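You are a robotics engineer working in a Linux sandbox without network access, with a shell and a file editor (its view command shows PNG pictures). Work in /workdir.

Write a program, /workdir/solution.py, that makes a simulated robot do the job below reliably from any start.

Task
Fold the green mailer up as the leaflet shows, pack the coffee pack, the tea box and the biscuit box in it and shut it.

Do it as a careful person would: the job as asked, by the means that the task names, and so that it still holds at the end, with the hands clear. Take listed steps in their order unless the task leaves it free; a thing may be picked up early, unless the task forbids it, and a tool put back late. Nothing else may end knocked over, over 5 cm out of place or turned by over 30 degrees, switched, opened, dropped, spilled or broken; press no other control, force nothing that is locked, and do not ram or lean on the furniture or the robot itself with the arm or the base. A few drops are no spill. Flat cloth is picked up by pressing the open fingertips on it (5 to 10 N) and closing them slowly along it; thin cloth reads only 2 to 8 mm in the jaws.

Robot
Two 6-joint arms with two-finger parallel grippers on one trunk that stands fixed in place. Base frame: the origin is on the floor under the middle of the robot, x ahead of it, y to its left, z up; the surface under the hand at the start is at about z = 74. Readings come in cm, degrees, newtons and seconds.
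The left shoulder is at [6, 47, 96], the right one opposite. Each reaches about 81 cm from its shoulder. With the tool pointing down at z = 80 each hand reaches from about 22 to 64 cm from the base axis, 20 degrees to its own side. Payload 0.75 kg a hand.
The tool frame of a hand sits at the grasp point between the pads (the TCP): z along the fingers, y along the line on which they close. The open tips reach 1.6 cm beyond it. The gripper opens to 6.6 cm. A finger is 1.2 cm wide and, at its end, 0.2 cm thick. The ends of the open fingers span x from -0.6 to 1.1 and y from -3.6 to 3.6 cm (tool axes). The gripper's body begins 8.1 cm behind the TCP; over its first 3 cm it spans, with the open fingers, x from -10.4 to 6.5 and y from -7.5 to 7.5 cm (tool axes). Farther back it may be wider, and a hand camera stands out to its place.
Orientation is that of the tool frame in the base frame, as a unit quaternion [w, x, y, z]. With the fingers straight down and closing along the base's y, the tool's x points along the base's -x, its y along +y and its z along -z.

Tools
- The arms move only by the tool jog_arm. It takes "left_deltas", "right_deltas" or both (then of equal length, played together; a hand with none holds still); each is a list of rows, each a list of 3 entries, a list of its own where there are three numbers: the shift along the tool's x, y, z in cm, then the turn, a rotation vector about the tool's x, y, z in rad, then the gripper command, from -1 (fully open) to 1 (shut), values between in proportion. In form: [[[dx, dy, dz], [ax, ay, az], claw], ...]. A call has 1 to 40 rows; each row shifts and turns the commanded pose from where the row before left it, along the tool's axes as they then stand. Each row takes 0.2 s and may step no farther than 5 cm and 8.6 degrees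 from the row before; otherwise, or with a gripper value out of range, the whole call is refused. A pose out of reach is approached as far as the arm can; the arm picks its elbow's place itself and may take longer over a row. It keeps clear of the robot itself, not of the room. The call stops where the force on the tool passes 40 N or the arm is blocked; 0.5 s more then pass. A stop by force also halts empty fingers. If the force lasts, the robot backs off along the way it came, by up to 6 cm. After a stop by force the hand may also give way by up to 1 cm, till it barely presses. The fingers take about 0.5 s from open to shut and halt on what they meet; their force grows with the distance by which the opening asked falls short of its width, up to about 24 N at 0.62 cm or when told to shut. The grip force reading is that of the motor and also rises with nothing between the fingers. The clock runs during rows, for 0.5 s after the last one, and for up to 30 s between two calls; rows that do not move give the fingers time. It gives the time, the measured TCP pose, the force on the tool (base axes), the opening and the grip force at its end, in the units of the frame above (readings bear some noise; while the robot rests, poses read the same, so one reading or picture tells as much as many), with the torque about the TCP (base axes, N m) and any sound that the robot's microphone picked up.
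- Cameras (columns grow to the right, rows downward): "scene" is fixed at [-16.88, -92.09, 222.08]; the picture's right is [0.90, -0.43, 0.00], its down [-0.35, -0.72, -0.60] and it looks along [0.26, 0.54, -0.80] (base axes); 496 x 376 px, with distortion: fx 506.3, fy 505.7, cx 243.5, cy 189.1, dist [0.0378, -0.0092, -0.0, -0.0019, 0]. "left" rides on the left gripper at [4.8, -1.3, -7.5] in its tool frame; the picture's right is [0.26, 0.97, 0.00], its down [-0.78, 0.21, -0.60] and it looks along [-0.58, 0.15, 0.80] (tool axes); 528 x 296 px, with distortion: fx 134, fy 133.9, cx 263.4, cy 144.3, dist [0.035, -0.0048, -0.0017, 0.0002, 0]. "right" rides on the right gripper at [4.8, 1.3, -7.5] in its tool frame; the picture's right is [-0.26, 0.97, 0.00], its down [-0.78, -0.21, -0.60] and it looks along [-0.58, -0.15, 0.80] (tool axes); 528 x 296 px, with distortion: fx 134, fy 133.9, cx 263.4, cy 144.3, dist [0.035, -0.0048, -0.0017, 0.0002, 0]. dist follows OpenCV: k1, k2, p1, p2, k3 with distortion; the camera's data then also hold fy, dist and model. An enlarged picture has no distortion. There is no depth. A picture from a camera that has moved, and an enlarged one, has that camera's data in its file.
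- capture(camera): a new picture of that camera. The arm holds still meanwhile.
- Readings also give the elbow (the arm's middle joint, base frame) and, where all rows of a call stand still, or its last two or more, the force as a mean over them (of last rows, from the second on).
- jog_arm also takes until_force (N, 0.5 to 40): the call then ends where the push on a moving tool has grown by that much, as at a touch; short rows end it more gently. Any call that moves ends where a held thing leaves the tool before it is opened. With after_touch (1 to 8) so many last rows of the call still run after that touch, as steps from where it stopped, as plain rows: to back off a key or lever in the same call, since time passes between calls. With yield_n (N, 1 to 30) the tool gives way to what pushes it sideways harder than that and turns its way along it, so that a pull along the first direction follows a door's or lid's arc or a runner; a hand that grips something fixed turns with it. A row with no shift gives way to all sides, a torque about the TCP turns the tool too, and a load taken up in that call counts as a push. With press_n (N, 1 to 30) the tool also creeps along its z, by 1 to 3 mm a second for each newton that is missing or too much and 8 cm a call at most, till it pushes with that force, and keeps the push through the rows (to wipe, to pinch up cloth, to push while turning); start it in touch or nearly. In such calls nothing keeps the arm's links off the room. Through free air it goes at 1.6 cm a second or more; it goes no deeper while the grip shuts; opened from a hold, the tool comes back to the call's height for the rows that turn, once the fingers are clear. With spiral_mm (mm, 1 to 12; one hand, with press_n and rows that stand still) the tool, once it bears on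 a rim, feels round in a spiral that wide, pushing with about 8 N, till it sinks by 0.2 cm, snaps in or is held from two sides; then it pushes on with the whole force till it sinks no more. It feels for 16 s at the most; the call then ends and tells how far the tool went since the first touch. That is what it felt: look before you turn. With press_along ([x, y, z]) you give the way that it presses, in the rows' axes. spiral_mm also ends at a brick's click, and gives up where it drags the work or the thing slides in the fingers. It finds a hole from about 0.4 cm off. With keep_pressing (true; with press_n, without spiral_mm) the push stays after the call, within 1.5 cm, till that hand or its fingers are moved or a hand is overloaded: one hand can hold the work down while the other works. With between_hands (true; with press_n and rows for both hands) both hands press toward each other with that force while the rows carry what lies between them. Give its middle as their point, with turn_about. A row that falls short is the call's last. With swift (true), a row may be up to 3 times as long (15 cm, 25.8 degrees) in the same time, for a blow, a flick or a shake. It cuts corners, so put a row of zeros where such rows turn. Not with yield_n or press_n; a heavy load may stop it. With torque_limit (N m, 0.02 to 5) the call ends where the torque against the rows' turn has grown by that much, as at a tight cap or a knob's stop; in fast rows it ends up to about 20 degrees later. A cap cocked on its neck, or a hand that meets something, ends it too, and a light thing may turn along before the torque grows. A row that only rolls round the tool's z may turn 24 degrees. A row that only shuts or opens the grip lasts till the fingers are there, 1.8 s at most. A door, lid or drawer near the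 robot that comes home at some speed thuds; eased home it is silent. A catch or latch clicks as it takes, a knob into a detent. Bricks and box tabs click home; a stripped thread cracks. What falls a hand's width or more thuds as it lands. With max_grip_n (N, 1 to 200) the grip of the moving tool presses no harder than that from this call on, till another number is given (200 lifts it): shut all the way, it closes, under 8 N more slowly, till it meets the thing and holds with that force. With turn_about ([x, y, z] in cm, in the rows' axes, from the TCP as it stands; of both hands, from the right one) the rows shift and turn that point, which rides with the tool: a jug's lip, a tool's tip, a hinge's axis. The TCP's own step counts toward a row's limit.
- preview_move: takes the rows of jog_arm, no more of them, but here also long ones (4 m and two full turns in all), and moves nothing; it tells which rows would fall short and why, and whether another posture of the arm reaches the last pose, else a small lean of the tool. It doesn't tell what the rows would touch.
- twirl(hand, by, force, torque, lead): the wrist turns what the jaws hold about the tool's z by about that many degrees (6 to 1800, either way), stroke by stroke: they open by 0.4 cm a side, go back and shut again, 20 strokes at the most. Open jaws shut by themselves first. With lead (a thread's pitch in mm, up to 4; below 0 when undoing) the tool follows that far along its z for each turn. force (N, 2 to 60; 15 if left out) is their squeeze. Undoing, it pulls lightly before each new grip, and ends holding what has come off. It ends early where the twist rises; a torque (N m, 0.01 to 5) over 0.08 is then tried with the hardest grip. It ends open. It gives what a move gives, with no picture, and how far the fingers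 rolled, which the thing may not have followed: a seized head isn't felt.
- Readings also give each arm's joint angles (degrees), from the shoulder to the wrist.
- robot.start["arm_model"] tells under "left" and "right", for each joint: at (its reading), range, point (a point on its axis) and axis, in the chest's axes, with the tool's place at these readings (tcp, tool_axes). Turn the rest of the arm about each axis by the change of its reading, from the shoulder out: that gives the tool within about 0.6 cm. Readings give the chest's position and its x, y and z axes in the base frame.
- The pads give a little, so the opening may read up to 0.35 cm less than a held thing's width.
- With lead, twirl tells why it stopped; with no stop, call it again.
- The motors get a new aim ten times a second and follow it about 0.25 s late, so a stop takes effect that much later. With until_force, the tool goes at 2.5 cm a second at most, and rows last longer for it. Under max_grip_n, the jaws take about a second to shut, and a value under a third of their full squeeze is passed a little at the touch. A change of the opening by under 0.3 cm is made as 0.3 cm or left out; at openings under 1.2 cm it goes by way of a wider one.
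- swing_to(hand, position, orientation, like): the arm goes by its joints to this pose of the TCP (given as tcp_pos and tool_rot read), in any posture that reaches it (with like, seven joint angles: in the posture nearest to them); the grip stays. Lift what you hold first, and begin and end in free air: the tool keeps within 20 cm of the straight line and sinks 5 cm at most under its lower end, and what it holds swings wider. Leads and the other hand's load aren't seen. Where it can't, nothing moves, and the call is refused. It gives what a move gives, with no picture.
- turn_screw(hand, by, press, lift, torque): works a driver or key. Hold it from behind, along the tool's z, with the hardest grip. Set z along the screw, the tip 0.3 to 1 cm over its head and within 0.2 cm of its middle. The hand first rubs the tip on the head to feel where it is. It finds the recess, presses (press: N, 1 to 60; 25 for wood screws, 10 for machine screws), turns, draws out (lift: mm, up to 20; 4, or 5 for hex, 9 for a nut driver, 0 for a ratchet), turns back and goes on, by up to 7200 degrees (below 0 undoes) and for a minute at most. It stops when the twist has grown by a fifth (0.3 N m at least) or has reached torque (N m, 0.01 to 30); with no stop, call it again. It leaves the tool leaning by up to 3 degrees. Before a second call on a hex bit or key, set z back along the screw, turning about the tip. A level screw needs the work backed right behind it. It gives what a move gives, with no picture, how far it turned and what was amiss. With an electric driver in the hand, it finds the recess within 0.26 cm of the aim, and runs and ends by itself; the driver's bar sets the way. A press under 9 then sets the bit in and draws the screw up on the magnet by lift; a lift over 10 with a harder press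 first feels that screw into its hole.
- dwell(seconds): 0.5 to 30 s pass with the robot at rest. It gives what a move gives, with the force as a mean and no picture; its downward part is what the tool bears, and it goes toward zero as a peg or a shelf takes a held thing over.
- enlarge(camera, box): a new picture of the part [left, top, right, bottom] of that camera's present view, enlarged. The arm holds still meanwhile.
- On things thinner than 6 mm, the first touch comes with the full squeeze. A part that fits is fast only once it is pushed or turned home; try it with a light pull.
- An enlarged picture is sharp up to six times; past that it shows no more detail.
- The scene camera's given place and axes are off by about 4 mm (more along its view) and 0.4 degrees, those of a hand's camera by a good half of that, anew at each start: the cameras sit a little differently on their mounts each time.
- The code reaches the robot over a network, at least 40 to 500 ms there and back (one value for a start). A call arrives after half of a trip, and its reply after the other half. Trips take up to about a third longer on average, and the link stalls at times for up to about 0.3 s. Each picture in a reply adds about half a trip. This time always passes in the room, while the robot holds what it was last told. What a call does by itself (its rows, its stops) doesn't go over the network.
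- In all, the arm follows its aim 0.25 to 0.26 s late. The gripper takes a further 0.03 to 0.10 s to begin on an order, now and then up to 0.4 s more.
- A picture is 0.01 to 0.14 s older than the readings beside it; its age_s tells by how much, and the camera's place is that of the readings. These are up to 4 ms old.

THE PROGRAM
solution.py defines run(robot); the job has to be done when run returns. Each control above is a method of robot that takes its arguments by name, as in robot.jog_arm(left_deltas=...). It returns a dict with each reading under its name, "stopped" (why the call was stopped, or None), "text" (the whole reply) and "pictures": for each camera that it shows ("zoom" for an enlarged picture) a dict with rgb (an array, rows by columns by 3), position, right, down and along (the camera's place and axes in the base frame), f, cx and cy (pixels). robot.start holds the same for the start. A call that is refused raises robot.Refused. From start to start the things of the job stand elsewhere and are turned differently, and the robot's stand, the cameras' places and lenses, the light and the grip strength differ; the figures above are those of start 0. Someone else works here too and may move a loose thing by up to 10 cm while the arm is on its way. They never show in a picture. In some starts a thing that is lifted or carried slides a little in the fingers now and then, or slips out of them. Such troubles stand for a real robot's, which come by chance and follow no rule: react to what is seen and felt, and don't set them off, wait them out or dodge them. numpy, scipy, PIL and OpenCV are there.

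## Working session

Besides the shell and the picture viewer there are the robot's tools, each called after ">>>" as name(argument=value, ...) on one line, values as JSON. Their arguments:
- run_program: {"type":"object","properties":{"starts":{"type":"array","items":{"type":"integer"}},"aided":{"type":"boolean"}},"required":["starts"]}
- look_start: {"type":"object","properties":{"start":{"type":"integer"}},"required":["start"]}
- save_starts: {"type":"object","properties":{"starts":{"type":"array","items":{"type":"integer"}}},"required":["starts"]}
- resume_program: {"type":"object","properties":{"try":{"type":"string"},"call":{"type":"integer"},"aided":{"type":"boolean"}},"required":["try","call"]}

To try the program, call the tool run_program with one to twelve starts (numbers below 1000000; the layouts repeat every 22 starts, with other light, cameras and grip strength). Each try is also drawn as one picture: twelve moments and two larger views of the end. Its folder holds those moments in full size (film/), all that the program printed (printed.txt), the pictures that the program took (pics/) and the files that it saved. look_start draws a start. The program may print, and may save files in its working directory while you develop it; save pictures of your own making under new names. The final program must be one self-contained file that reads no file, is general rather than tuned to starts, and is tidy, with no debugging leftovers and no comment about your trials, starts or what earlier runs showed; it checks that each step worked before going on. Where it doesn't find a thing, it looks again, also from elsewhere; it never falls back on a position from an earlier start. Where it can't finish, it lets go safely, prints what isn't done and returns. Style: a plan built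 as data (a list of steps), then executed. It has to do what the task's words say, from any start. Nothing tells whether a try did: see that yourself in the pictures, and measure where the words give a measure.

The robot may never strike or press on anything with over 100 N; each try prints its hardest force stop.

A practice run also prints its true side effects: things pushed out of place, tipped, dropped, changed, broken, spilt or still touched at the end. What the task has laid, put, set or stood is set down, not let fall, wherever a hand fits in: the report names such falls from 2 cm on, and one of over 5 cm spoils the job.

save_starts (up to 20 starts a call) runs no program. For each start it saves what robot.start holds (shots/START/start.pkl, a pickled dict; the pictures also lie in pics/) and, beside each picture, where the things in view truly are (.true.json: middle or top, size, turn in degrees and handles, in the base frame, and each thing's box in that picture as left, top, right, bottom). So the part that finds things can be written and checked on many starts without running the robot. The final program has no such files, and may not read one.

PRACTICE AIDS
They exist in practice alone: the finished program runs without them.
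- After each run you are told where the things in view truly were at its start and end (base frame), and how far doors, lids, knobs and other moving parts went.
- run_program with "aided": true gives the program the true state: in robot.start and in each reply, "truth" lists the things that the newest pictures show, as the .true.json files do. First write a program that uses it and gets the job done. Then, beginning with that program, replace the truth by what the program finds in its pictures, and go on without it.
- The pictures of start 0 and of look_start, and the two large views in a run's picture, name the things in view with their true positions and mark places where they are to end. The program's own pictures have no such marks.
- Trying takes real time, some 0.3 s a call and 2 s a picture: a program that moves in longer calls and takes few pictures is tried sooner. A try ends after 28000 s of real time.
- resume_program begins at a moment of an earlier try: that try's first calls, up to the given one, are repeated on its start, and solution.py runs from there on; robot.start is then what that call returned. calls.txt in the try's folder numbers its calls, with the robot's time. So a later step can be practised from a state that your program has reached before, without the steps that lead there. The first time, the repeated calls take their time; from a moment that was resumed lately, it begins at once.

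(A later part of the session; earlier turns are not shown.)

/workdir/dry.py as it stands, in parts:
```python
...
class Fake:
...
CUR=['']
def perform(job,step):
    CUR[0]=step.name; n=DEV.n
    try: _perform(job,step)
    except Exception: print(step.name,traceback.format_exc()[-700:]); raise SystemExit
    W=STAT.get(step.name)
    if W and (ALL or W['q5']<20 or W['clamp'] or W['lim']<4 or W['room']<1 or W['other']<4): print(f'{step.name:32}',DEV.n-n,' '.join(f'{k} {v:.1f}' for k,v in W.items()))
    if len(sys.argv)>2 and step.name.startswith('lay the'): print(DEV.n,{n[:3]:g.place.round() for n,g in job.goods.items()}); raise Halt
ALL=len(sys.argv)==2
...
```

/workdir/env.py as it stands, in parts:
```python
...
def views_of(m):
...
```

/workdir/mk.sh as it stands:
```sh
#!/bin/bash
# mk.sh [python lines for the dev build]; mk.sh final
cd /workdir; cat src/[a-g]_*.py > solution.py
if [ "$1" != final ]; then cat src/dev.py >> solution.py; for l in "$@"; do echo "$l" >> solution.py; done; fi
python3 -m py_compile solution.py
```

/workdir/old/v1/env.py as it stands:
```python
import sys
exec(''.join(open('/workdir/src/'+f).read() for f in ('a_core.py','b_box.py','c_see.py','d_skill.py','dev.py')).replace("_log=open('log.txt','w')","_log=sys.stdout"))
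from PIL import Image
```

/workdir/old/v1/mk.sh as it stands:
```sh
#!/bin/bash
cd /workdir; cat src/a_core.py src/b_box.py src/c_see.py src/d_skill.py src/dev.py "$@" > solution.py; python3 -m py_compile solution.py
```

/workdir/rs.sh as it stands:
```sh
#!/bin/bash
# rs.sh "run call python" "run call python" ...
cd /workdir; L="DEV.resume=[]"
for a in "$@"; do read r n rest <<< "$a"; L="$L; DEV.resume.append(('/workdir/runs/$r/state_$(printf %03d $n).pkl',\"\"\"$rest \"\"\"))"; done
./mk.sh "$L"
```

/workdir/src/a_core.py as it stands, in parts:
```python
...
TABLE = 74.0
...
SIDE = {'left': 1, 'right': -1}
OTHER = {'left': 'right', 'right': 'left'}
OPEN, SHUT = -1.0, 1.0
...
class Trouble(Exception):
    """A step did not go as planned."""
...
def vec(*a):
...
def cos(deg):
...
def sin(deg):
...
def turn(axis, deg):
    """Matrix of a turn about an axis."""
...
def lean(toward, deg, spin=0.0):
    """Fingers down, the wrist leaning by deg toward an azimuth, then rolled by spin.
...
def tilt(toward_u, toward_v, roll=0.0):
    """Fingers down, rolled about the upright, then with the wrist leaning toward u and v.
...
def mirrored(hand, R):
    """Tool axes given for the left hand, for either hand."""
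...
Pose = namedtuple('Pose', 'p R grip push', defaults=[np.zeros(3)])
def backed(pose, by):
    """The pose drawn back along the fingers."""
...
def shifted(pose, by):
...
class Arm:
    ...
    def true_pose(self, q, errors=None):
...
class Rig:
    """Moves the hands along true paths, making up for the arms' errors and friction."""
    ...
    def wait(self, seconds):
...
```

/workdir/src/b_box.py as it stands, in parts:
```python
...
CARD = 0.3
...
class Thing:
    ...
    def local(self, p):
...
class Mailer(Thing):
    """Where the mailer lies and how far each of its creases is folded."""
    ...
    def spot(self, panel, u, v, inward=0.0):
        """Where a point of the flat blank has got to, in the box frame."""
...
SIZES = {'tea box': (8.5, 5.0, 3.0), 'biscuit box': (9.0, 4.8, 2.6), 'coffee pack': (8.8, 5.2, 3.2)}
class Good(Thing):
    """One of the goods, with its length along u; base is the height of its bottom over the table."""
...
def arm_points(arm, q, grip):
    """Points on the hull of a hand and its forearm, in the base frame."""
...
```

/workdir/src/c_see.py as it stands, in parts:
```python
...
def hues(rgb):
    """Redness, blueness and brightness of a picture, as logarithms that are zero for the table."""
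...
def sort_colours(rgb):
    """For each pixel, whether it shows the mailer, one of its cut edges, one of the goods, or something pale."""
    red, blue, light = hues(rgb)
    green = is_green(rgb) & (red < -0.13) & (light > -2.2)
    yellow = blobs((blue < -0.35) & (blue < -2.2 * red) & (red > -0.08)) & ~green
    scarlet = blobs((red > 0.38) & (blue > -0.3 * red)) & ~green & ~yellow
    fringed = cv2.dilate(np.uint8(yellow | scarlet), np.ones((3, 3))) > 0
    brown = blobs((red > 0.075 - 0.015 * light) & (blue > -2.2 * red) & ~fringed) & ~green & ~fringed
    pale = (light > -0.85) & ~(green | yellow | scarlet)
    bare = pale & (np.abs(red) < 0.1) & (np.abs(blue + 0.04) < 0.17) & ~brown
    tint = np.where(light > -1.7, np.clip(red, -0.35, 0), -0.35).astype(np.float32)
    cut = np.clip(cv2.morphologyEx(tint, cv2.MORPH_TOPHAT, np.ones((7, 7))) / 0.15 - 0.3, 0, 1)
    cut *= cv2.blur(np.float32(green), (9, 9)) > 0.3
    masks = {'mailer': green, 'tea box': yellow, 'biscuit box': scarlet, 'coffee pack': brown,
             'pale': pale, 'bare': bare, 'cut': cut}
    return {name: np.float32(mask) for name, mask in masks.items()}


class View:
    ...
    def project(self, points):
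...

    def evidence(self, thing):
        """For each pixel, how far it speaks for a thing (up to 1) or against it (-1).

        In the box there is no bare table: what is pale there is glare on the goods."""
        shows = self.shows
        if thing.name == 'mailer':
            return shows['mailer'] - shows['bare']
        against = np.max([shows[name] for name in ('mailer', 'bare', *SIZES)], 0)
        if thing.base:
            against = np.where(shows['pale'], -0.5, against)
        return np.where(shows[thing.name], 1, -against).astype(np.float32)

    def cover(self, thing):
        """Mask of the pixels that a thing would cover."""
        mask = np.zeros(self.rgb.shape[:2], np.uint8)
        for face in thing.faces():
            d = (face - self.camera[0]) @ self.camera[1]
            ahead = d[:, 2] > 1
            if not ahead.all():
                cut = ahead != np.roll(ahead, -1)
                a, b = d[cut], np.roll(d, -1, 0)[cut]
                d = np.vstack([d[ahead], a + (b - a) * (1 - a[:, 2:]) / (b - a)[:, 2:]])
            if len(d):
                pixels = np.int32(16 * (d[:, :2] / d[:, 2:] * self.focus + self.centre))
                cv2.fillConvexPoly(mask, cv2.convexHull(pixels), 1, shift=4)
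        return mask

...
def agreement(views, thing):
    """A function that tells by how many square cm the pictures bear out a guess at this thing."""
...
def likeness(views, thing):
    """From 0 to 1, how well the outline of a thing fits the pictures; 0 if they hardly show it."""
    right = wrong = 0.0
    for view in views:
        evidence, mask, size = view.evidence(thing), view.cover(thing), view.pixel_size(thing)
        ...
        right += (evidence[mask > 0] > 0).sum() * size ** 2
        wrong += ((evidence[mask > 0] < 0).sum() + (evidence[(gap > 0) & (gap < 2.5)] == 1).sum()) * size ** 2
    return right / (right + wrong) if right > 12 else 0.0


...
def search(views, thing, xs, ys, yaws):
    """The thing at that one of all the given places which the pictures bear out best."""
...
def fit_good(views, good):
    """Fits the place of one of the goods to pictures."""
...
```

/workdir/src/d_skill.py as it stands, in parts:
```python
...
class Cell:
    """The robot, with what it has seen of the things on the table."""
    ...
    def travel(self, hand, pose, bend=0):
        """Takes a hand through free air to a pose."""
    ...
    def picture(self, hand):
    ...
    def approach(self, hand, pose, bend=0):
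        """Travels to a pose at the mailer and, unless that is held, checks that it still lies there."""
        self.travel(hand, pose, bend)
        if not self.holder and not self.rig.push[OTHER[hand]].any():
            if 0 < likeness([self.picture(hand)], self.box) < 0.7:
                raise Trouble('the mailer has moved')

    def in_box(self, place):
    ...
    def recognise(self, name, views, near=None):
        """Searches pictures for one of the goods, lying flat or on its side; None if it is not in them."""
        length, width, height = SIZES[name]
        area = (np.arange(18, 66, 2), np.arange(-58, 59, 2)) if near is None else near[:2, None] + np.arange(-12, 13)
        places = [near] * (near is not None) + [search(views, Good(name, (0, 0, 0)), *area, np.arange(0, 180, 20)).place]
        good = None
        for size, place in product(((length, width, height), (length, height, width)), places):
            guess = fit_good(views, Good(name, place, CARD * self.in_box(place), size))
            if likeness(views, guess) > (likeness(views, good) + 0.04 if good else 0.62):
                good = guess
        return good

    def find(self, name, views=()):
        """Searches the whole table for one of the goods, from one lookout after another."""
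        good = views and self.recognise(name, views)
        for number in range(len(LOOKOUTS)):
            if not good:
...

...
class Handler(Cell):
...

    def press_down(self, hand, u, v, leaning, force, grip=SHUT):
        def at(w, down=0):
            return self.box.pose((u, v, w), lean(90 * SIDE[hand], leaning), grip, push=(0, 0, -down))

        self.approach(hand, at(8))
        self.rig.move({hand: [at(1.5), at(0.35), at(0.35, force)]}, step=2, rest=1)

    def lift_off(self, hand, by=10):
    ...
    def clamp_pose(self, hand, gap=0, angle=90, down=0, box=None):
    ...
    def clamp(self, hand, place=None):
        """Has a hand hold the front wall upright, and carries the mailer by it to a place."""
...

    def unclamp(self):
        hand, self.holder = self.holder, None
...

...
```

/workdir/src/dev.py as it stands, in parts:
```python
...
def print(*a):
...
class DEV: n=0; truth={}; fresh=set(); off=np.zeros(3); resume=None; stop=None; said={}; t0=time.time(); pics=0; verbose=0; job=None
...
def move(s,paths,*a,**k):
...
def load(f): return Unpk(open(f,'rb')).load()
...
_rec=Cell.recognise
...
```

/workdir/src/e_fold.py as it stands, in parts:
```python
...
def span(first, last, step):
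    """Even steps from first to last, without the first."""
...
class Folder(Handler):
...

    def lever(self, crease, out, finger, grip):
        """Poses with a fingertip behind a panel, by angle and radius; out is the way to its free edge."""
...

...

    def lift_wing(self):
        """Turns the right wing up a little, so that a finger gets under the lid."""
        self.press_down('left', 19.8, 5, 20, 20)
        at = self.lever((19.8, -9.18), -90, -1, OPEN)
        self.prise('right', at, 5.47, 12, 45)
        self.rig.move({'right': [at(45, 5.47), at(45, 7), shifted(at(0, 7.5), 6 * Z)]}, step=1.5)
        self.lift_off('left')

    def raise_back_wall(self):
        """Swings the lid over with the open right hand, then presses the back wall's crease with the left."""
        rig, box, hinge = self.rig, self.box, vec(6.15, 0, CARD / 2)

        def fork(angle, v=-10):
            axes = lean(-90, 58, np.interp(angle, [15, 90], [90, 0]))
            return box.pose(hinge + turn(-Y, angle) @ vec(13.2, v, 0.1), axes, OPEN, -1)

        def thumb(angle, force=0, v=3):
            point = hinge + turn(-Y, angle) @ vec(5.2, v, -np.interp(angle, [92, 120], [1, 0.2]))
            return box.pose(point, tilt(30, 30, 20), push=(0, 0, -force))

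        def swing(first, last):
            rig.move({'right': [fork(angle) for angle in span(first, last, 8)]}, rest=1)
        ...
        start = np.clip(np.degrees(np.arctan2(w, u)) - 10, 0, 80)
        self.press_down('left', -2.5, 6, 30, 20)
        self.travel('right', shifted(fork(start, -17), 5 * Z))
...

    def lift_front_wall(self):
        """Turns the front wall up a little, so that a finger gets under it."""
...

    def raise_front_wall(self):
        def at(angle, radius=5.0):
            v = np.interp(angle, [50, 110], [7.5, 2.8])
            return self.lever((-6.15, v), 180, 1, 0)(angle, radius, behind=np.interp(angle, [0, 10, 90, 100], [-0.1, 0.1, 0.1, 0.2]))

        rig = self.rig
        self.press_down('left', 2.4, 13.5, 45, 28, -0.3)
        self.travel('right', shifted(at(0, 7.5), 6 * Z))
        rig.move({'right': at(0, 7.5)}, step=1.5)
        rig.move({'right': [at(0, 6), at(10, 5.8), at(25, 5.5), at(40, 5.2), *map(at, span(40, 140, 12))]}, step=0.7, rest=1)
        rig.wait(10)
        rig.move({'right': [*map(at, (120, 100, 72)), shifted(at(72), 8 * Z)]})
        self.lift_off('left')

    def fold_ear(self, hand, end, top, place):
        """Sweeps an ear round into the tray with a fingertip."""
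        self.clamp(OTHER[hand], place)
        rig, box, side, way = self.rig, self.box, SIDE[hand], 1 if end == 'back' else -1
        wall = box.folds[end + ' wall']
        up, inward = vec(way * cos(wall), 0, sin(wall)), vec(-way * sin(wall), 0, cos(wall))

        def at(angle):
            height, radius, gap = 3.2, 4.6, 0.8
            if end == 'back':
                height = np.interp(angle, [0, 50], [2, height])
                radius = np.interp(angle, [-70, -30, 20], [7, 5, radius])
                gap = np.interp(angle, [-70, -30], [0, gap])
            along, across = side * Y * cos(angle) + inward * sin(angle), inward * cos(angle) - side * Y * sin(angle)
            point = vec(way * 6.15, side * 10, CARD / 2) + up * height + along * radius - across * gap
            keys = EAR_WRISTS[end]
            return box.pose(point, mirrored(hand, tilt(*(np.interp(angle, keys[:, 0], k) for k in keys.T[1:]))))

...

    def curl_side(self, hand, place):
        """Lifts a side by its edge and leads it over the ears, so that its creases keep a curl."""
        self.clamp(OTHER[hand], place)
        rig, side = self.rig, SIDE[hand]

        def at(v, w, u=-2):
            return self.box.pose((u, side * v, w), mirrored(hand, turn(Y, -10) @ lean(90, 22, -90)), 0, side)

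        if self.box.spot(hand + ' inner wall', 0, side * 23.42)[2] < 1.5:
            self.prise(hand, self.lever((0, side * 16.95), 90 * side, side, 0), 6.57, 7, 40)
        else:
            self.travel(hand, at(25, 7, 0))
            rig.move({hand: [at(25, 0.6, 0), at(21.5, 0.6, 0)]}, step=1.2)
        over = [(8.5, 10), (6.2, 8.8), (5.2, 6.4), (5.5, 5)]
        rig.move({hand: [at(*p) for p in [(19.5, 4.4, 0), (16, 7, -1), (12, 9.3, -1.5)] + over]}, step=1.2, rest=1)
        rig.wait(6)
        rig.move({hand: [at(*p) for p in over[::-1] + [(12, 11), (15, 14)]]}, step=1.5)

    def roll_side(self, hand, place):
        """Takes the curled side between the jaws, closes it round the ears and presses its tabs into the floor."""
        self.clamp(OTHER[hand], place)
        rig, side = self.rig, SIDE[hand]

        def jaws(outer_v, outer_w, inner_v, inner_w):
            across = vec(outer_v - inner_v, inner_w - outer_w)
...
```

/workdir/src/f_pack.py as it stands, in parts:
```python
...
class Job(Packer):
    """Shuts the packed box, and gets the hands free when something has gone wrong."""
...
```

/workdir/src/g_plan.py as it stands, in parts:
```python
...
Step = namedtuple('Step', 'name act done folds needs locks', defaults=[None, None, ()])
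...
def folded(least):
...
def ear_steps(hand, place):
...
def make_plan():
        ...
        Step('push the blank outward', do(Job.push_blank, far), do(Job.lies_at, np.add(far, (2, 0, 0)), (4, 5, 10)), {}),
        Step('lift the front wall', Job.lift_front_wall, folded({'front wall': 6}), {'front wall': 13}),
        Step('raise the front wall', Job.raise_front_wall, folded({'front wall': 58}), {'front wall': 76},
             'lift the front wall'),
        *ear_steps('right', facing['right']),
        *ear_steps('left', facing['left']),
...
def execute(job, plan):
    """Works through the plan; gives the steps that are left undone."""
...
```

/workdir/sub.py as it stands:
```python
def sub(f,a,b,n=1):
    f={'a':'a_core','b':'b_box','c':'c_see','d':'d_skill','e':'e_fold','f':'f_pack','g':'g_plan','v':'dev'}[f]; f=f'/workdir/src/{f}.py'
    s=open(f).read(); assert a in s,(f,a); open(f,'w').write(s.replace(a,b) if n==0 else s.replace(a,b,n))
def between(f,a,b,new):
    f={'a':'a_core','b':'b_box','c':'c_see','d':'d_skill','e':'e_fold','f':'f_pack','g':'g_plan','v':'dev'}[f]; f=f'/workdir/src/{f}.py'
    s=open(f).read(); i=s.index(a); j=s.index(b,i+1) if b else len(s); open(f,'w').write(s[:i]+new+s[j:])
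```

```bash
cd /workdir && python3 - <<'E'
from sub import *
# vision of the goods
sub('c',"""    bare = pale & (np.abs(red) < 0.1) & (np.abs(blue + 0.04) < 0.17) & ~brown
""","""    bare = pale & (np.abs(red) < 0.1) & (np.abs(blue + 0.04) < 0.17) & ~brown
    table = bare & (np.abs(red) < 0.04) & (np.abs(blue + 0.02) < 0.07)
""")
sub('c',"'pale': pale, 'bare': bare, 'cut': cut}","'pale': pale, 'bare': bare, 'table': table, 'cut': cut}")
between('c',"    def evidence(self, thing):","    def cover(self",'''    def on_table(self, mask):
        """The mask without its patches that reach beyond the table."""
        rows, columns = np.nonzero(mask)
        origin, axes = self.camera
        rays = np.column_stack([(np.column_stack([columns, rows]) - self.centre) / self.focus, np.ones(len(rows))]) @ axes.T
        ground = origin + rays * (TABLE - origin[2]) / np.minimum(rays[:, 2:], -1e-3)
        beyond = (np.abs(ground[:, :2] - (40, 0)) > (45, 64)).any(1)
        patches = cv2.connectedComponents(np.uint8(mask))[1]
        return (patches > 0) & ~np.isin(patches, patches[rows[beyond], columns[beyond]])

    def evidence(self, thing):
        """For each pixel, how far it speaks for a thing (up to 1) or against it (-1).

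        Glare bleaches the tops of the goods; in the box, where there is no table, all that is pale is glare."""
        shows = self.shows
        if thing.name == 'mailer':
            return shows['mailer'] - shows['bare']
        against = np.max([shows[name] for name in ('mailer', 'table', *SIZES)], 0)
        if thing.name == 'biscuit box':
            against *= 1 - shows['coffee pack']
        if thing.base:
            against = np.where(shows['pale'], -0.5, against)
        return np.where(shows[thing.name], self.on_table(shows[thing.name]), -against).astype(np.float32)

''')
# tipping
sub('d',"""    def unclamp(self):""",'''    def tip_back(self, angle):
        """Tips the clamped tray about the foot of its back wall, which lifts its flat sides off the table."""
        pose, foot, R = self.clamp_pose(self.holder), self.box.point(6.15, 0, 0), turn(self.box.R @ Y, angle)
        self.rig.move({self.holder: Pose(foot + R @ (pose.p - foot), R @ pose.R, pose.grip)}, step=1, turn_step=4, rest=1)
        if not angle:
            self.rig.move({self.holder: self.clamp_pose(self.holder, down=6)})

    def unclamp(self):''')
between('e',"    def lever(self","    def raise_back_wall",'''    def lift_wing(self):
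        """Turns the right wing up a little by pressing a fingertip against its edge, so that a finger gets under the lid."""
        def at(angle, radius=5.47, inward=0.0, upward=0.0):
            along, across = Z * sin(angle) - Y * cos(angle), Z * cos(angle) + Y * sin(angle)
            point = vec(19.8, -9.18, CARD / 2) + along * radius - across * 0.1
            return self.box.pose(point, lean(-90, 22, 90), OPEN, -1, upward * across - inward * along)

        rig, force, outside = self.rig, 12, 6.4
        self.press_down('left', 19.8, 5, 20, 20)
        self.approach('right', shifted(at(0, outside), 6 * Z))
        rig.move({'right': [shifted(at(0, outside), Z), at(0, outside), at(0, outside, upward=-2)]}, step=1.5, rest=1)
        rig.move({'right': at(0, upward=-2)}, step=0.3)
        rig.move({'right': at(0, inward=force, upward=-2)}, rest=2)
        rig.move({'right': [at(0, inward=force, upward=up) for up in (-1.5, -1, -0.5, 0, 0.5)]})
        for first, last in ((0, 7), (7, 15), (15, 45)):
            angles = np.linspace(first, last, 8)[1:]
            rig.move({'right': [at(a, inward=force, upward=min(1 + a / 4, force / 4)) for a in angles]}, rest=2)
        rig.move({'right': [at(45), at(45, 7), shifted(at(0, 7.5), 6 * Z)]}, step=1.5)
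        self.lift_off('left')

''')
between('e',"    def lift_front_wall(self):","    def fold_ear",'''    def raise_front_wall(self):
        """Tips the blank back by its lid, so that a finger gets under the front wall, and swings that wall over."""
        rig, box = self.rig, self.box

        def tipper(back, gap=0.2):
            point = vec(6.15, 0, 0) + turn(Y, back) @ (box.spot('flap', 27.5, 1, gap) - vec(6.15, 0, 0))
            return box.pose(point, tilt(-45, 20, -90))

        def finger(angle, radius=5.0):
            v, behind = np.interp(angle, [50, 110], [7.5, 2.8]), np.interp(angle, [0, 10, 90, 100], [-0.2, 0.1, 0.1, 0.2])
            point = vec(-6.15, v, CARD / 2) + turn(Y, angle) @ vec(-radius, 0, -behind)
            leaning, grip = np.interp(angle, [0, 40], [42, 22]), np.interp(angle, [0, 40], [OPEN, 0])
            return box.pose(point, lean(180, leaning, -90), grip, 1)

        self.approach('right', shifted(finger(0, 7.4), 6 * Z))
        self.travel('left', backed(tipper(0), 6))
        rig.move({'right': finger(0, 7.4)}, step=1.5)
        rig.move({'left': [tipper(0, 1.5), tipper(7), shifted(tipper(13), -0.5 * Z)]}, step=0.7, rest=2)
        rig.move({'right': finger(0, 4.5)}, step=0.7, rest=1)
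        rig.move({'left': [tipper(0), backed(tipper(0), 6)]}, step=1)
        self.holder = 'right'
        try:
            self.press_down('left', 2.4, 13.5, 45, 26, -0.3)
        finally:
            self.holder = None
        rig.move({'right': [finger(20, 4.7), *map(finger, span(28, 140, 12))]}, step=0.7, rest=1)
        rig.wait(10)
        rig.move({'right': [*map(finger, (120, 100, 72)), shifted(finger(72), 8 * Z)]})
        self.lift_off('left')

''')
between('e',"    def curl_side(self","    def roll_side",'''    def curl_side(self, hand, place):
        """Gets a finger under a side and leads it over the ears, so that its creases keep a curl."""
        self.clamp(OTHER[hand], place)
        rig, side = self.rig, SIDE[hand]

        def at(v, w, u=-2, leaning=22, grip=0):
            axes = mirrored(hand, turn(Y, -10) @ lean(90, leaning, -90))
            return self.box.pose((u, side * v, w), axes, grip, side)

        def scoop(v, w):
            return at(v, w, -2.5, 40, OPEN)

        self.travel(hand, scoop(24.8, 7))
        rig.move({hand: scoop(24.8, 0.4)}, step=1.5)
        self.tip_back(16)
        rig.move({hand: scoop(21.8, 0.4)}, step=0.7, rest=1)
        self.tip_back(0)
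        over = [(8.5, 10), (6.2, 8.8), (5.2, 6.4), (5.5, 5)]
        way = [(21, 2, -1.5, 33, -0.7), (19.5, 4.4, -1, 25, -0.3), (16, 7, -1), (12, 9.3, -1.5), *over]
        rig.move({hand: [at(*p) for p in way]}, step=1.2, rest=1)
        rig.wait(6)
        rig.move({hand: [at(*p) for p in over[::-1] + [(12, 11), (15, 14)]]}, step=1.5)

''')
between('g',"        Step('lift the front wall'","        *ear_steps('right'","""        Step('raise the front wall', Job.raise_front_wall, folded({'front wall': 58}), {'front wall': 76}),
""")
# press_down no longer checks by itself
sub('d','''    def press_down(self, hand, u, v, leaning, force, grip=SHUT):
        def at(w, down=0):
            return self.box.pose((u, v, w), lean(90 * SIDE[hand], leaning), grip, push=(0, 0, -down))

        self.approach(hand, at(8))
''','''    def press_down(self, hand, u, v, leaning, force, grip=SHUT, check=False):
        def at(w, down=0):
            return self.box.pose((u, v, w), lean(90 * SIDE[hand], leaning), grip, push=(0, 0, -down))

        (self.approach if check else self.travel)(hand, at(8))
''')
sub('e',"""        self.holder = 'right'
        try:
            self.press_down('left', 2.4, 13.5, 45, 26, -0.3)
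        finally:
            self.holder = None
""","""        self.press_down('left', 2.4, 13.5, 45, 26, -0.3)
""")
sub('e',"self.press_down('left', 19.8, 5, 20, 20)\n        self.approach(","self.press_down('left', 19.8, 5, 20, 20, check=True)\n        self.travel(")
sub('e',"self.press_down('left', -2.5, 6, 30, 20)","self.press_down('left', -2.5, 6, 30, 20, check=True)")
sub('d',"""        if not self.holder and not self.rig.push[OTHER[hand]].any():
            if 0 < likeness([self.picture(hand)], self.box) < 0.7:
                raise Trouble('the mailer has moved')""","""        if 0 < likeness([self.picture(hand)], self.box) < 0.7:
            raise Trouble('the mailer has moved')""")
sub('d','"""Travels to a pose at the mailer and, unless that is held, checks that it still lies there."""','"""Travels to a pose at the mailer and checks that it still lies there."""')
E
python3 dry.py 5 | head -40; cat > eg.py <<'E'
# eg.py run : refits recorded goods
exec(open('/workdir/env.py').read())
from multiprocessing import Pool
def one(f):
    d=load(f); V=views_of(d['views']); c=Cell.__new__(Cell); c.box=Mailer(d['box'][0]); c.locked=d['locked']
    if d['near'] is not None and np.abs(d['near'][1])>60: d['near']=None
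    g=_rec(c,d['name'],V,d['near'])
    if not g: return f[-27:]+f' {len(V)} None'
    e=g.place-d['truth']; e[2]=(e[2]+90)%180-90; L=likeness(V,g)
    return (f'{f[-27:]} {len(V)} {e} L {L:.2f}'+' SIDE'*int(g.size[1]<4)) if np.abs(e[:2]).max()>.4 or abs(e[2])>3 or L<.85 or g.size[1]<4 else (*e,L)
if __name__=='__main__':
    F=[f for r in sys.argv[1].split(',') for f in sorted(glob.glob(f'/workdir/runs/{r}*/good_*.pkl')) if not('064_start0' in f and int(f[-11:-8])>110)]
    with Pool(2) as p: R=p.map(one,F)
    [print(r) for r in R if isinstance(r,str)]; A=np.array([r for r in R if not isinstance(r,str)]); print(len(A),'fine: rms',np.sqrt((A**2).mean(0)))
E
python3 eg.py 064
```

```text
start 5
set the tea box aside            11 clamp 0.0 jump 6.0 q5 42.8 lim 26.0 room 3.1 other 59.7
set the biscuit box aside        11 clamp 0.0 jump 7.8 q5 22.5 lim 26.0 room 3.2 other 66.3
set the coffee pack aside        10 clamp 0.0 jump 6.5 q5 27.5 lim 26.0 room 3.3 other 61.2
lay the blank straight           9 clamp 0.0 jump 9.3 q5 33.6 lim 21.2 room 3.1 other 6.6
lift the right wing              16 clamp 0.0 jump 9.3 q5 48.8 lim 4.7 room 3.0 other 4.2
raise the back wall              26 clamp 0.0 jump 11.3 q5 19.6 lim 9.9 room 1.7 other 10.4
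push the blank outward           9 clamp 0.0 jump 10.0 q5 28.4 lim 30.8 room 0.9 other 27.2
   route #106 left 3 1.9 1.4 2.8 [32. 18. 85. 17. 68. 27.]
raise the front wall             16 clamp 1.0 jump 10.0 q5 37.0 lim 10.7 room 1.7 other 2.8
fold the right back ear in       14 clamp 0.0 jump 9.0 q5 23.1 lim 9.8 room 1.9 other 11.8
fold the right front ear in      6 clamp 0.0 jump 7.8 q5 35.8 lim 30.1 room 3.3 other 5.5
fold the left back ear in        17 clamp 0.0 jump 8.2 q5 17.0 lim 7.3 room 1.9 other 11.8
fold the left front ear in       6 clamp 0.0 jump 8.0 q5 38.1 lim 25.5 room 3.3 other 5.5
curl the left side               11 clamp 0.0 jump 10.8 q5 21.1 lim 28.5 room 3.0 other 4.3
roll and lock the left side      16 clamp 1.0 jump 7.8 q5 30.6 lim 24.4 room 3.2 other 4.4
lean the lid back                6 clamp 0.0 jump 7.4 q5 16.9 lim 19.5 room 10.0 other 8.2
curl the right side              22 clamp 0.0 jump 10.4 q5 21.1 lim 26.0 room 3.0 other 4.3
roll and lock the right side     16 clamp 0.0 jump 8.2 q5 29.6 lim 29.2 room 3.2 other 4.4
set the tray straight            13 clamp 0.0 jump 9.1 q5 23.5 lim 26.0 room 3.8 other 23.1
pack the tea box                 13 clamp 0.0 jump 8.1 q5 41.5 lim 17.9 room 3.3 other 36.7
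push the tea box to its wall     6 clamp 0.0 jump 7.5 q5 50.0 lim 11.3 room 3.1 other 34.6
pack the biscuit box             12 clamp 0.0 jump 9.3 q5 37.4 lim 17.8 room 3.1 other 33.2
push the biscuit box to its wall 6 clamp 0.0 jump 7.5 q5 50.3 lim 10.9 room 3.1 other 34.4
pack the coffee pack             12 clamp 0.0 jump 11.0 q5 41.5 lim 12.3 room 3.0 other 33.0
crease the flap                  24 clamp 0.0 jump 9.1 q5 28.7 lim 14.8 room 4.4 other 15.2
fold the wings in                21 clamp 0.0 jump 12.7 q5 5.7 lim 11.6 room 3.4 other 2.4
draw the box near                9 clamp 0.0 jump 10.5 q5 36.3 lim 1.1 room 0.3 other 17.0
tuck the flap in                 11 clamp 0.0 jump 10.5 q5 37.4 lim 10.4 room 3.4 other 4.1
press the lid shut               9 clamp 0.0 jump 10.5 q5 47.7 lim 26.0 room 4.9 other 31.1
[] 360
064_start0/good_045_tea.pkl 5 [0.1  0.42 3.16] L 0.98
064_start0/good_055_cof.pkl 5 None
064_start0/good_095_cof.pkl 3 None
064_start0/good_099_cof.pkl 2 None
064_start0/good_103_cof.pkl 3 None
064_start0/good_106_cof.pkl 3 None
064_start0/good_109_cof.pkl 3 None
064_start1/good_045_cof.pkl 5 [0.07 0.44 5.47] L 0.95
064_start5/good_045_bis.pkl 5 [-0.2  -0.04  3.67] L 1.00
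064_start5/good_055_bis.pkl 3 [-0.46  0.01  1.67] L 1.00
064_start5/good_055_cof.pkl 5 [ 0.45 -0.04 -0.33] L 0.94
064_start5/good_603_bis.pkl 1 [-0.41  0.07  0.07] L 1.00
38 fine: rms [0.2  0.1  0.89 0.99]
```

```bash
cd /workdir && cat > t1.py <<'E'
exec(open('/workdir/env.py').read())
for n in (55,103,106,109):
    d=load(f'runs/064_start0/good_{n:03}_cof.pkl'); V=views_of(d['views']); g=Good(d['name'],d['truth'])
    s=search(V, Good(d['name'], (0, 0, 0)), np.arange(18, 66, 2), np.arange(-58, 59, 2), np.arange(0, 180, 20))
    print(n,s.place,[(round(agreement([v],g)(g)),round(likeness([v],g),2)) for v in V],[round(agreement([v],s)(s)) for v in V])
d=load(f'runs/064_start0/good_055_cof.pkl'); v=views_of(d['views'])[2]; H=np.dstack(hues(v.rgb))
c,r=np.int32(v.project(g.point(0,0,3))); print(H[r,c-25:c+26:3].T)
E
python3 t1.py
```

```text
55 [26. 30. 20.] [(35, np.float64(0.79)), (0, 0.0), (-55, 0.0), (0, 0.0), (0, 0.0)] [35, 0, -56, 0, 0]
103 [26. 30. 20.] [(-57, 0.0), (0, 0.0), (35, np.float64(0.79))] [-58, 0, 35]
106 [26. 30. 20.] [(-55, 0.0), (0, 0.0), (35, np.float64(0.79))] [-55, 0, 35]
109 [26. 30. 20.] [(-55, 0.0), (0, 0.0), (35, np.float64(0.79))] [-56, 0, 35]
[[-0.03 -0.02 -0.03 -0.03 -0.03  0.03 -0.01 -0.02 -0.03 -0.05 -0.05 -0.07 -0.03  0.   -0.04 -0.04 -0.03]
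 [-0.02 -0.03 -0.01 -0.01 -0.01  0.02  0.03  0.05  0.05  0.06  0.07  0.08  0.05 -0.02 -0.01 -0.01 -0.01]
 [ 0.18  0.16  0.15  0.12  0.08 -0.16  0.07  0.14  0.14  0.2   0.32  0.42 -0.34 -0.91 -0.26 -0.01  0.02]]
```

```bash
cd /workdir && python3 - <<'E'
from sub import *
sub('c',"""    table = bare & (np.abs(red) < 0.04) & (np.abs(blue + 0.02) < 0.07)
""","")
sub('c',"'table': table, ","")
between('c',"    def on_table(self, mask):","    def cover(self",'''    def rays(self):
        rows, columns = np.indices(self.rgb.shape[:2])
        rays = np.dstack([(np.dstack([columns, rows]) - self.centre) / self.focus, np.ones(rows.shape)])
        return rays @ self.camera[1].T / np.linalg.norm(rays, axis=2, keepdims=True)

    def evidence(self, thing):
        """For each pixel, how far it speaks for a thing (up to 1) or against it (-1).

        Seen from above, glare can make the goods as pale as the table; in the box all that is pale is glare.
        Patches that reach beyond the table do not count."""
        shows = self.shows
        if thing.name == 'mailer':
            return shows['mailer'] - shows['bare']
        origin, rays = self.camera[0], self.rays()
        ground = origin + rays * (TABLE - origin[2]) / np.minimum(rays[..., 2:], -1e-3)
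        patches = cv2.connectedComponents(np.uint8(shows[thing.name]))[1]
        outside = np.isin(patches, patches[(np.abs(ground[..., :2] - (40, 0)) > (45, 64)).any(2)])
        others = ['mailer', 'tea box', 'biscuit box'] + ['coffee pack'] * (thing.name != 'biscuit box')
        steep = rays[..., 2] < -cos(28)
        against = np.max([shows['bare'] * np.where(steep, 0.2, 1), *(shows[name] for name in others)], 0)
        if thing.base:
            against = np.where(shows['pale'], -0.5, against)
        return np.where(patches > 0, ~outside, -against).astype(np.float32)

''')
sub('c',"wrong += ((evidence[mask > 0] < 0).sum() + (evidence[(gap > 0) & (gap < 2.5)] == 1).sum()) * size ** 2",
"wrong += ((evidence[(gap > 0) & (gap < 2.5)] == 1).sum() - evidence[mask > 0].clip(max=0).sum()) * size ** 2")
E
python3 eg.py 064,063 2>&1 | tail -22; cat > t2.py <<'E'
import sys; sys.argv=['dry','5','x']
src=open('/workdir/dry.py').read().split("ALL=len")[0].replace("if len(sys.argv)>2 and step.name.startswith('lay the')","if step.name.startswith(STOP)")
exec(src); ALL=0; STAT={}; STOP='raise the front'
_r=Rig.row
def row2(s,hand,goal,grip,push):
    r=_r(s,hand,goal,grip,push)
    if CUR[0].startswith(STOP):
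        o=OTHER[hand]; a=s.arms[hand]; d=cdist(arm_points(a,goal,grip),arm_points(s.arms[o],s.goal[o],s.grip[o])).min()
        if d<3.5 or np.linalg.norm(r[0])>4.9 or np.linalg.norm(r[1])>np.radians(8.45): print(DEV.n,hand,round(d,1),job.box.local(a.true_pose(goal)[0]),goal.round(),np.linalg.norm(r[0]).round(1))
    return r
Rig.row=row2
job=Job(Fake(5))
try: execute(job,make_plan())
except Halt: pass
E
python3 t2.py | tail -15
```

```text
064_start0/good_045_tea.pkl 5 [-0.1   0.22  3.76] L 0.94
064_start0/good_055_cof.pkl 5 None
064_start0/good_095_cof.pkl 3 None
064_start0/good_099_cof.pkl 2 None
064_start0/good_103_cof.pkl 3 None
064_start0/good_106_cof.pkl 3 [-0.15 -0.37 -0.34] L 0.62 SIDE
064_start0/good_109_cof.pkl 3 None
064_start1/good_045_cof.pkl 5 [0.01 0.26 6.07] L 0.85
064_start5/good_045_tea.pkl 5 [ 0.41 -0.04  2.17] L 0.96
064_start5/good_055_bis.pkl 3 [-0.65  0.26 -4.23] L 0.98
064_start5/good_055_cof.pkl 5 [ 0.3  -0.1  -3.33] L 0.97
064_start5/good_603_bis.pkl 1 [-0.45  0.07  0.67] L 1.00
064_start5/good_626_cof.pkl 2 [ 0.25  0.06 -3.33] L 0.94
063_start5/good_565_cof.pkl 1 [ 0.03 -0.13  1.1 ] L 0.80
76 fine: rms [0.18 0.13 0.94 0.98]
raise the back wall              26 clamp 0.0 jump 11.3 q5 19.6 lim 9.9 room 1.7 other 10.4
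push the blank outward           9 clamp 0.0 jump 10.0 q5 28.4 lim 30.8 room 0.9 other 27.2
100 left 11.0 [ 1.65  4.63 26.49] [ 55.  24.  77. -30.  44. -21.] 4.9
102 right 3.3 [-1.79  3.    5.98] [ 60.  53.  57. -22.  60. -21.] 0.5
102 right 2.8 [-1.43  3.    5.66] [ 59.  54.  57. -22.  60. -21.] 0.5
102 right 2.8 [-1.43  3.    5.66] [ 59.  54.  57. -22.  60. -21.] 0.0
   route #106 left 3 1.9 1.4 2.8 [32. 18. 85. 17. 68. 27.]
raise the front wall             16 clamp 1.0 jump 10.0 q5 37.0 lim 10.7 room 1.7 other 2.8
110 {'tea': array([46., 39.,  0.]), 'bis': array([ 30., -39.,   0.]), 'cof': array([32., 39.,  0.])}
```

```bash
cd /workdir && python3 - <<'E'
from sub import *
between('d',"        area = (np.arange(18, 66, 2)","    def find(self",'''        area = (np.arange(18, 66, 2), np.arange(-58, 59, 2)) if near is None else near[:2, None] + np.arange(-12, 13)
        places = [search(views, Good(name, (0, 0, 0)), *area, np.arange(0, 180, 20)).place]
        sizes, good, least = [(length, width, height)], None, 0.5
        if near is not None:
            places, sizes, least = [near] + places, sizes + [(length, height, width)], 0.65
        for size, place in product(sizes, places):
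            guess = fit_good(views, Good(name, place, CARD * self.in_box(place), size))
            if likeness(views, guess) > least:
                good, least = guess, likeness(views, guess) + 0.04
        return good

''')
sub('d','"""Searches pictures for one of the goods, lying flat or on its side; None if it is not in them."""','"""Searches pictures for one of the goods; None if it is not in them. From close by, one on its side is told too."""')
E
./rs.sh "064_start1 334 DEV.watch=['roll'];DEV.split=1;TRIES=1;DEV.stop='lean'" "064_start5 218 DEV.first='raise the front wall';DEV.watch=['raise'];TRIES=1;DEV.stop='fold the right'" "064_start5 446 DEV.watch=['curl'];TRIES=1;DEV.stop='roll'" "064_start5 717 DEV.watch=['tuck'];DEV.split=1;TRIES=1;DEV.stop='press'"
```

```text
(no output)
```

>>> resume_program(try="064_start1", call=334, aided=true)

```text
start 1: the program ran to its end; ended at 902 s after 76 calls; force stops 1, the hardest at 48 N; side effects: none; picture: runs/065_start1/film.png
truly, at the start (base frame, cm): green mailer middle [34.7, -2.2, 74.1], turned -111.0 degrees; coffee pack middle [42.4, 42.9, 75.6], turned -16.0 degrees; green mailer inside top [35.1, -2.3, 74.3], turned -111.0 degrees; tea box middle [48.9, 25.9, 75.5], turned -111.0 degrees; biscuit box middle [29.5, -35.9, 75.3], turned 163.0 degrees; green mailer left front ear middle [30.7, 13.0, 74.1], turned to -0.0 degrees (shut 90.0, open 0.0); green mailer left outer wall middle [39.6, 10.4, 74.1], turned to 0.0 degrees (shut 90.0, open 0.0); green mailer left wall top middle [40.8, 13.7, 74.1], turned to 0.0 degrees (shut 90.0, open 0.0); green mailer right outer wall middle [29.8, -14.8, 74.1], turned to 0.0 degrees (shut 90.0, open 0.0); green mailer left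 inner wall middle [42.1, 16.9, 74.1], turned to 0.0 degrees (shut 90.0, open 0.0); green mailer right back ear middle [38.6, -17.4, 74.1], turned to 0.0 degrees (shut 90.0, open 0.0); green mailer right wall top middle [28.5, -18.0, 74.1], turned to 0.0 degrees (shut 90.0, open 0.0); green mailer right inner wall middle [27.3, -21.2, 74.1], turned to 0.0 degrees (shut 90.0, open 0.0); green mailer back wall middle [43.4, -5.5, 74.1], turned to -0.0 degrees (shut 90.0, open 0.0); green mailer right front ear middle [21.5, -10.7, 74.1], turned to -0.0 degrees (shut 90.0, open 0.0); green mailer front wall middle [26.0, 1.2, 74.1], turned to 0.0 degrees (shut 90.0, open 0.0)
truly, at the end (base frame, cm): green mailer middle [42.1, -2.5, 74.1], turned -102.0 degrees; coffee pack middle [42.4, 42.9, 75.6], turned -16.0 degrees; green mailer inside top [42.5, -2.6, 74.3], turned -102.0 degrees; tea box middle [30.1, 39.3, 75.5], turned -91.0 degrees; biscuit box middle [29.9, -39.1, 75.3], turned 89.0 degrees; green mailer right lid wing middle [45.9, -14.9, 86.6], turned to 25.5 degrees (shut 90.0, open 0.0); green mailer right inner wall middle [37.8, -22.5, 74.2], turned to 0.2 degrees (shut 90.0, open 0.0); green mailer right wall top middle [38.5, -19.1, 74.2], turned to 0.1 degrees (shut 90.0, open 0.0); green mailer right front ear middle [35.9, -11.4, 77.7], turned to 89.8 degrees (shut 90.0, open 0.0)
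truly, parts that move: green mailer left front ear turns from 90 (shut) to 0 (open) degrees: -0 at the start, -0 to 154.1 on the way, 89.5 at the end; green mailer left outer wall turns from 90 (shut) to 0 (open) degrees: 0 at the start, -0.1 to 90.4 on the way, 51.4 at the end; green mailer left wall top turns from 90 (shut) to 0 (open) degrees: 0 at the start, -0.7 to 61 on the way, 32 at the end; green mailer right outer wall turns from 90 (shut) to 0 (open) degrees: 0 at the start, 0 to 0.5 on the way, 0.3 at the end; green mailer left inner wall turns from 90 (shut) to 0 (open) degrees: 0 at the start, 0 to 121.7 on the way, 70.6 at the end; green mailer right back ear turns from 90 (shut) to 0 (open) degrees: 0 at the start, -53.3 to 148.5 on the way, 87.1 at the end; green mailer right wall top turns from 90 (shut) to 0 (open) degrees: 0 at the start, -0.4 to 0.2 on the way, 0.1 at the end; green mailer right inner wall turns from 90 (shut) to 0 (open) degrees: 0 at the start, 0 to 0.4 on the way, 0.2 at the end
```

>>> resume_program(try="064_start5", call=218, aided=true)

```text
start 5: the program ran to its end; ended at 529 s after 43 calls; force stops 0; side effects: none; picture: runs/066_start5/film.png
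truly, at the start (base frame, cm): green mailer middle [28.8, 5.4, 74.1], turned -80.0 degrees; coffee pack middle [33.4, 35.1, 75.6], turned -163.0 degrees; green mailer inside top [29.2, 5.5, 74.3], turned -80.0 degrees; tea box middle [45.6, 30.5, 75.5], turned -164.0 degrees; biscuit box middle [27.5, -37.1, 75.3], turned -123.0 degrees; green mailer right outer wall middle [31.1, -7.9, 74.1], turned to 0.0 degrees (shut 90.0, open 0.0); green mailer right back ear middle [40.0, -5.6, 74.1], turned to 0.0 degrees (shut 90.0, open 0.0); green mailer right wall top middle [31.7, -11.3, 74.1], turned to 0.0 degrees (shut 90.0, open 0.0); green mailer right inner wall middle [32.3, -14.7, 74.1], turned to 0.0 degrees (shut 90.0, open 0.0); green mailer right front ear middle [22.0, -8.7, 74.1], turned to -0.0 degrees (shut 90.0, open 0.0); green mailer back wall middle [38.0, 7.0, 74.1], turned to -0.0 degrees (shut 90.0, open 0.0); green mailer right lid wing middle [49.1, -2.8, 74.1], turned to 0.0 degrees (shut 90.0, open 0.0); green mailer front wall middle [19.7, 3.9, 74.1], turned to 0.0 degrees (shut 90.0, open 0.0); green mailer left back ear middle [35.7, 19.5, 74.1], turned to 0.0 degrees (shut 90.0, open 0.0); green mailer lid middle [47.0, 8.5, 74.1], turned to -0.0 degrees (shut 90.0, open 0.0); green mailer left inner wall middle [25.4, 25.5, 74.1], turned to 0.0 degrees (shut 90.0, open 0.0)
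truly, at the end (base frame, cm): green mailer middle [44.1, -1.0, 74.2], turned -93.0 degrees; coffee pack middle [31.7, 39.5, 75.6], turned -90.0 degrees; green mailer inside top [44.5, -1.0, 74.3], turned -93.0 degrees; tea box middle [45.8, 39.8, 75.5], turned -90.0 degrees; biscuit box middle [30.3, -38.7, 75.3], turned -90.0 degrees; green mailer right inner wall middle [43.1, -21.4, 74.2], turned to 0.3 degrees (shut 90.0, open 0.0); green mailer right lid wing middle [50.7, -12.7, 86.5], turned to 23.6 degrees (shut 90.0, open 0.0)
truly, parts that move: green mailer right outer wall turns from 90 (shut) to 0 (open) degrees: 0 at the start, 0 to 0.1 on the way, 0 at the end; green mailer right back ear turns from 90 (shut) to 0 (open) degrees: 0 at the start, -75.1 to 0 on the way, -37.6 at the end; green mailer right wall top turns from 90 (shut) to 0 (open) degrees: 0 at the start, -0.4 to 0 on the way, -0 at the end; green mailer right inner wall turns from 90 (shut) to 0 (open) degrees: 0 at the start, 0 to 0.4 on the way, 0.3 at the end; green mailer right front ear turns from 90 (shut) to 0 (open) degrees: -0 at the start, -0 to -0 on the way, 0 at the end; green mailer back wall turns from 90 (shut) to 0 (open) degrees: -0 at the start, -0.1 to 161.2 on the way, 81.5 at the end; green mailer right lid wing turns from 90 (shut) to 0 (open) degrees: 0 at the start, 0 to 50.2 on the way, 23.6 at the end; green mailer front wall turns from 90 (shut) to 0 (open) degrees: 0 at the start, 0 to 0.1 on the way, 0.1 at the end
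```

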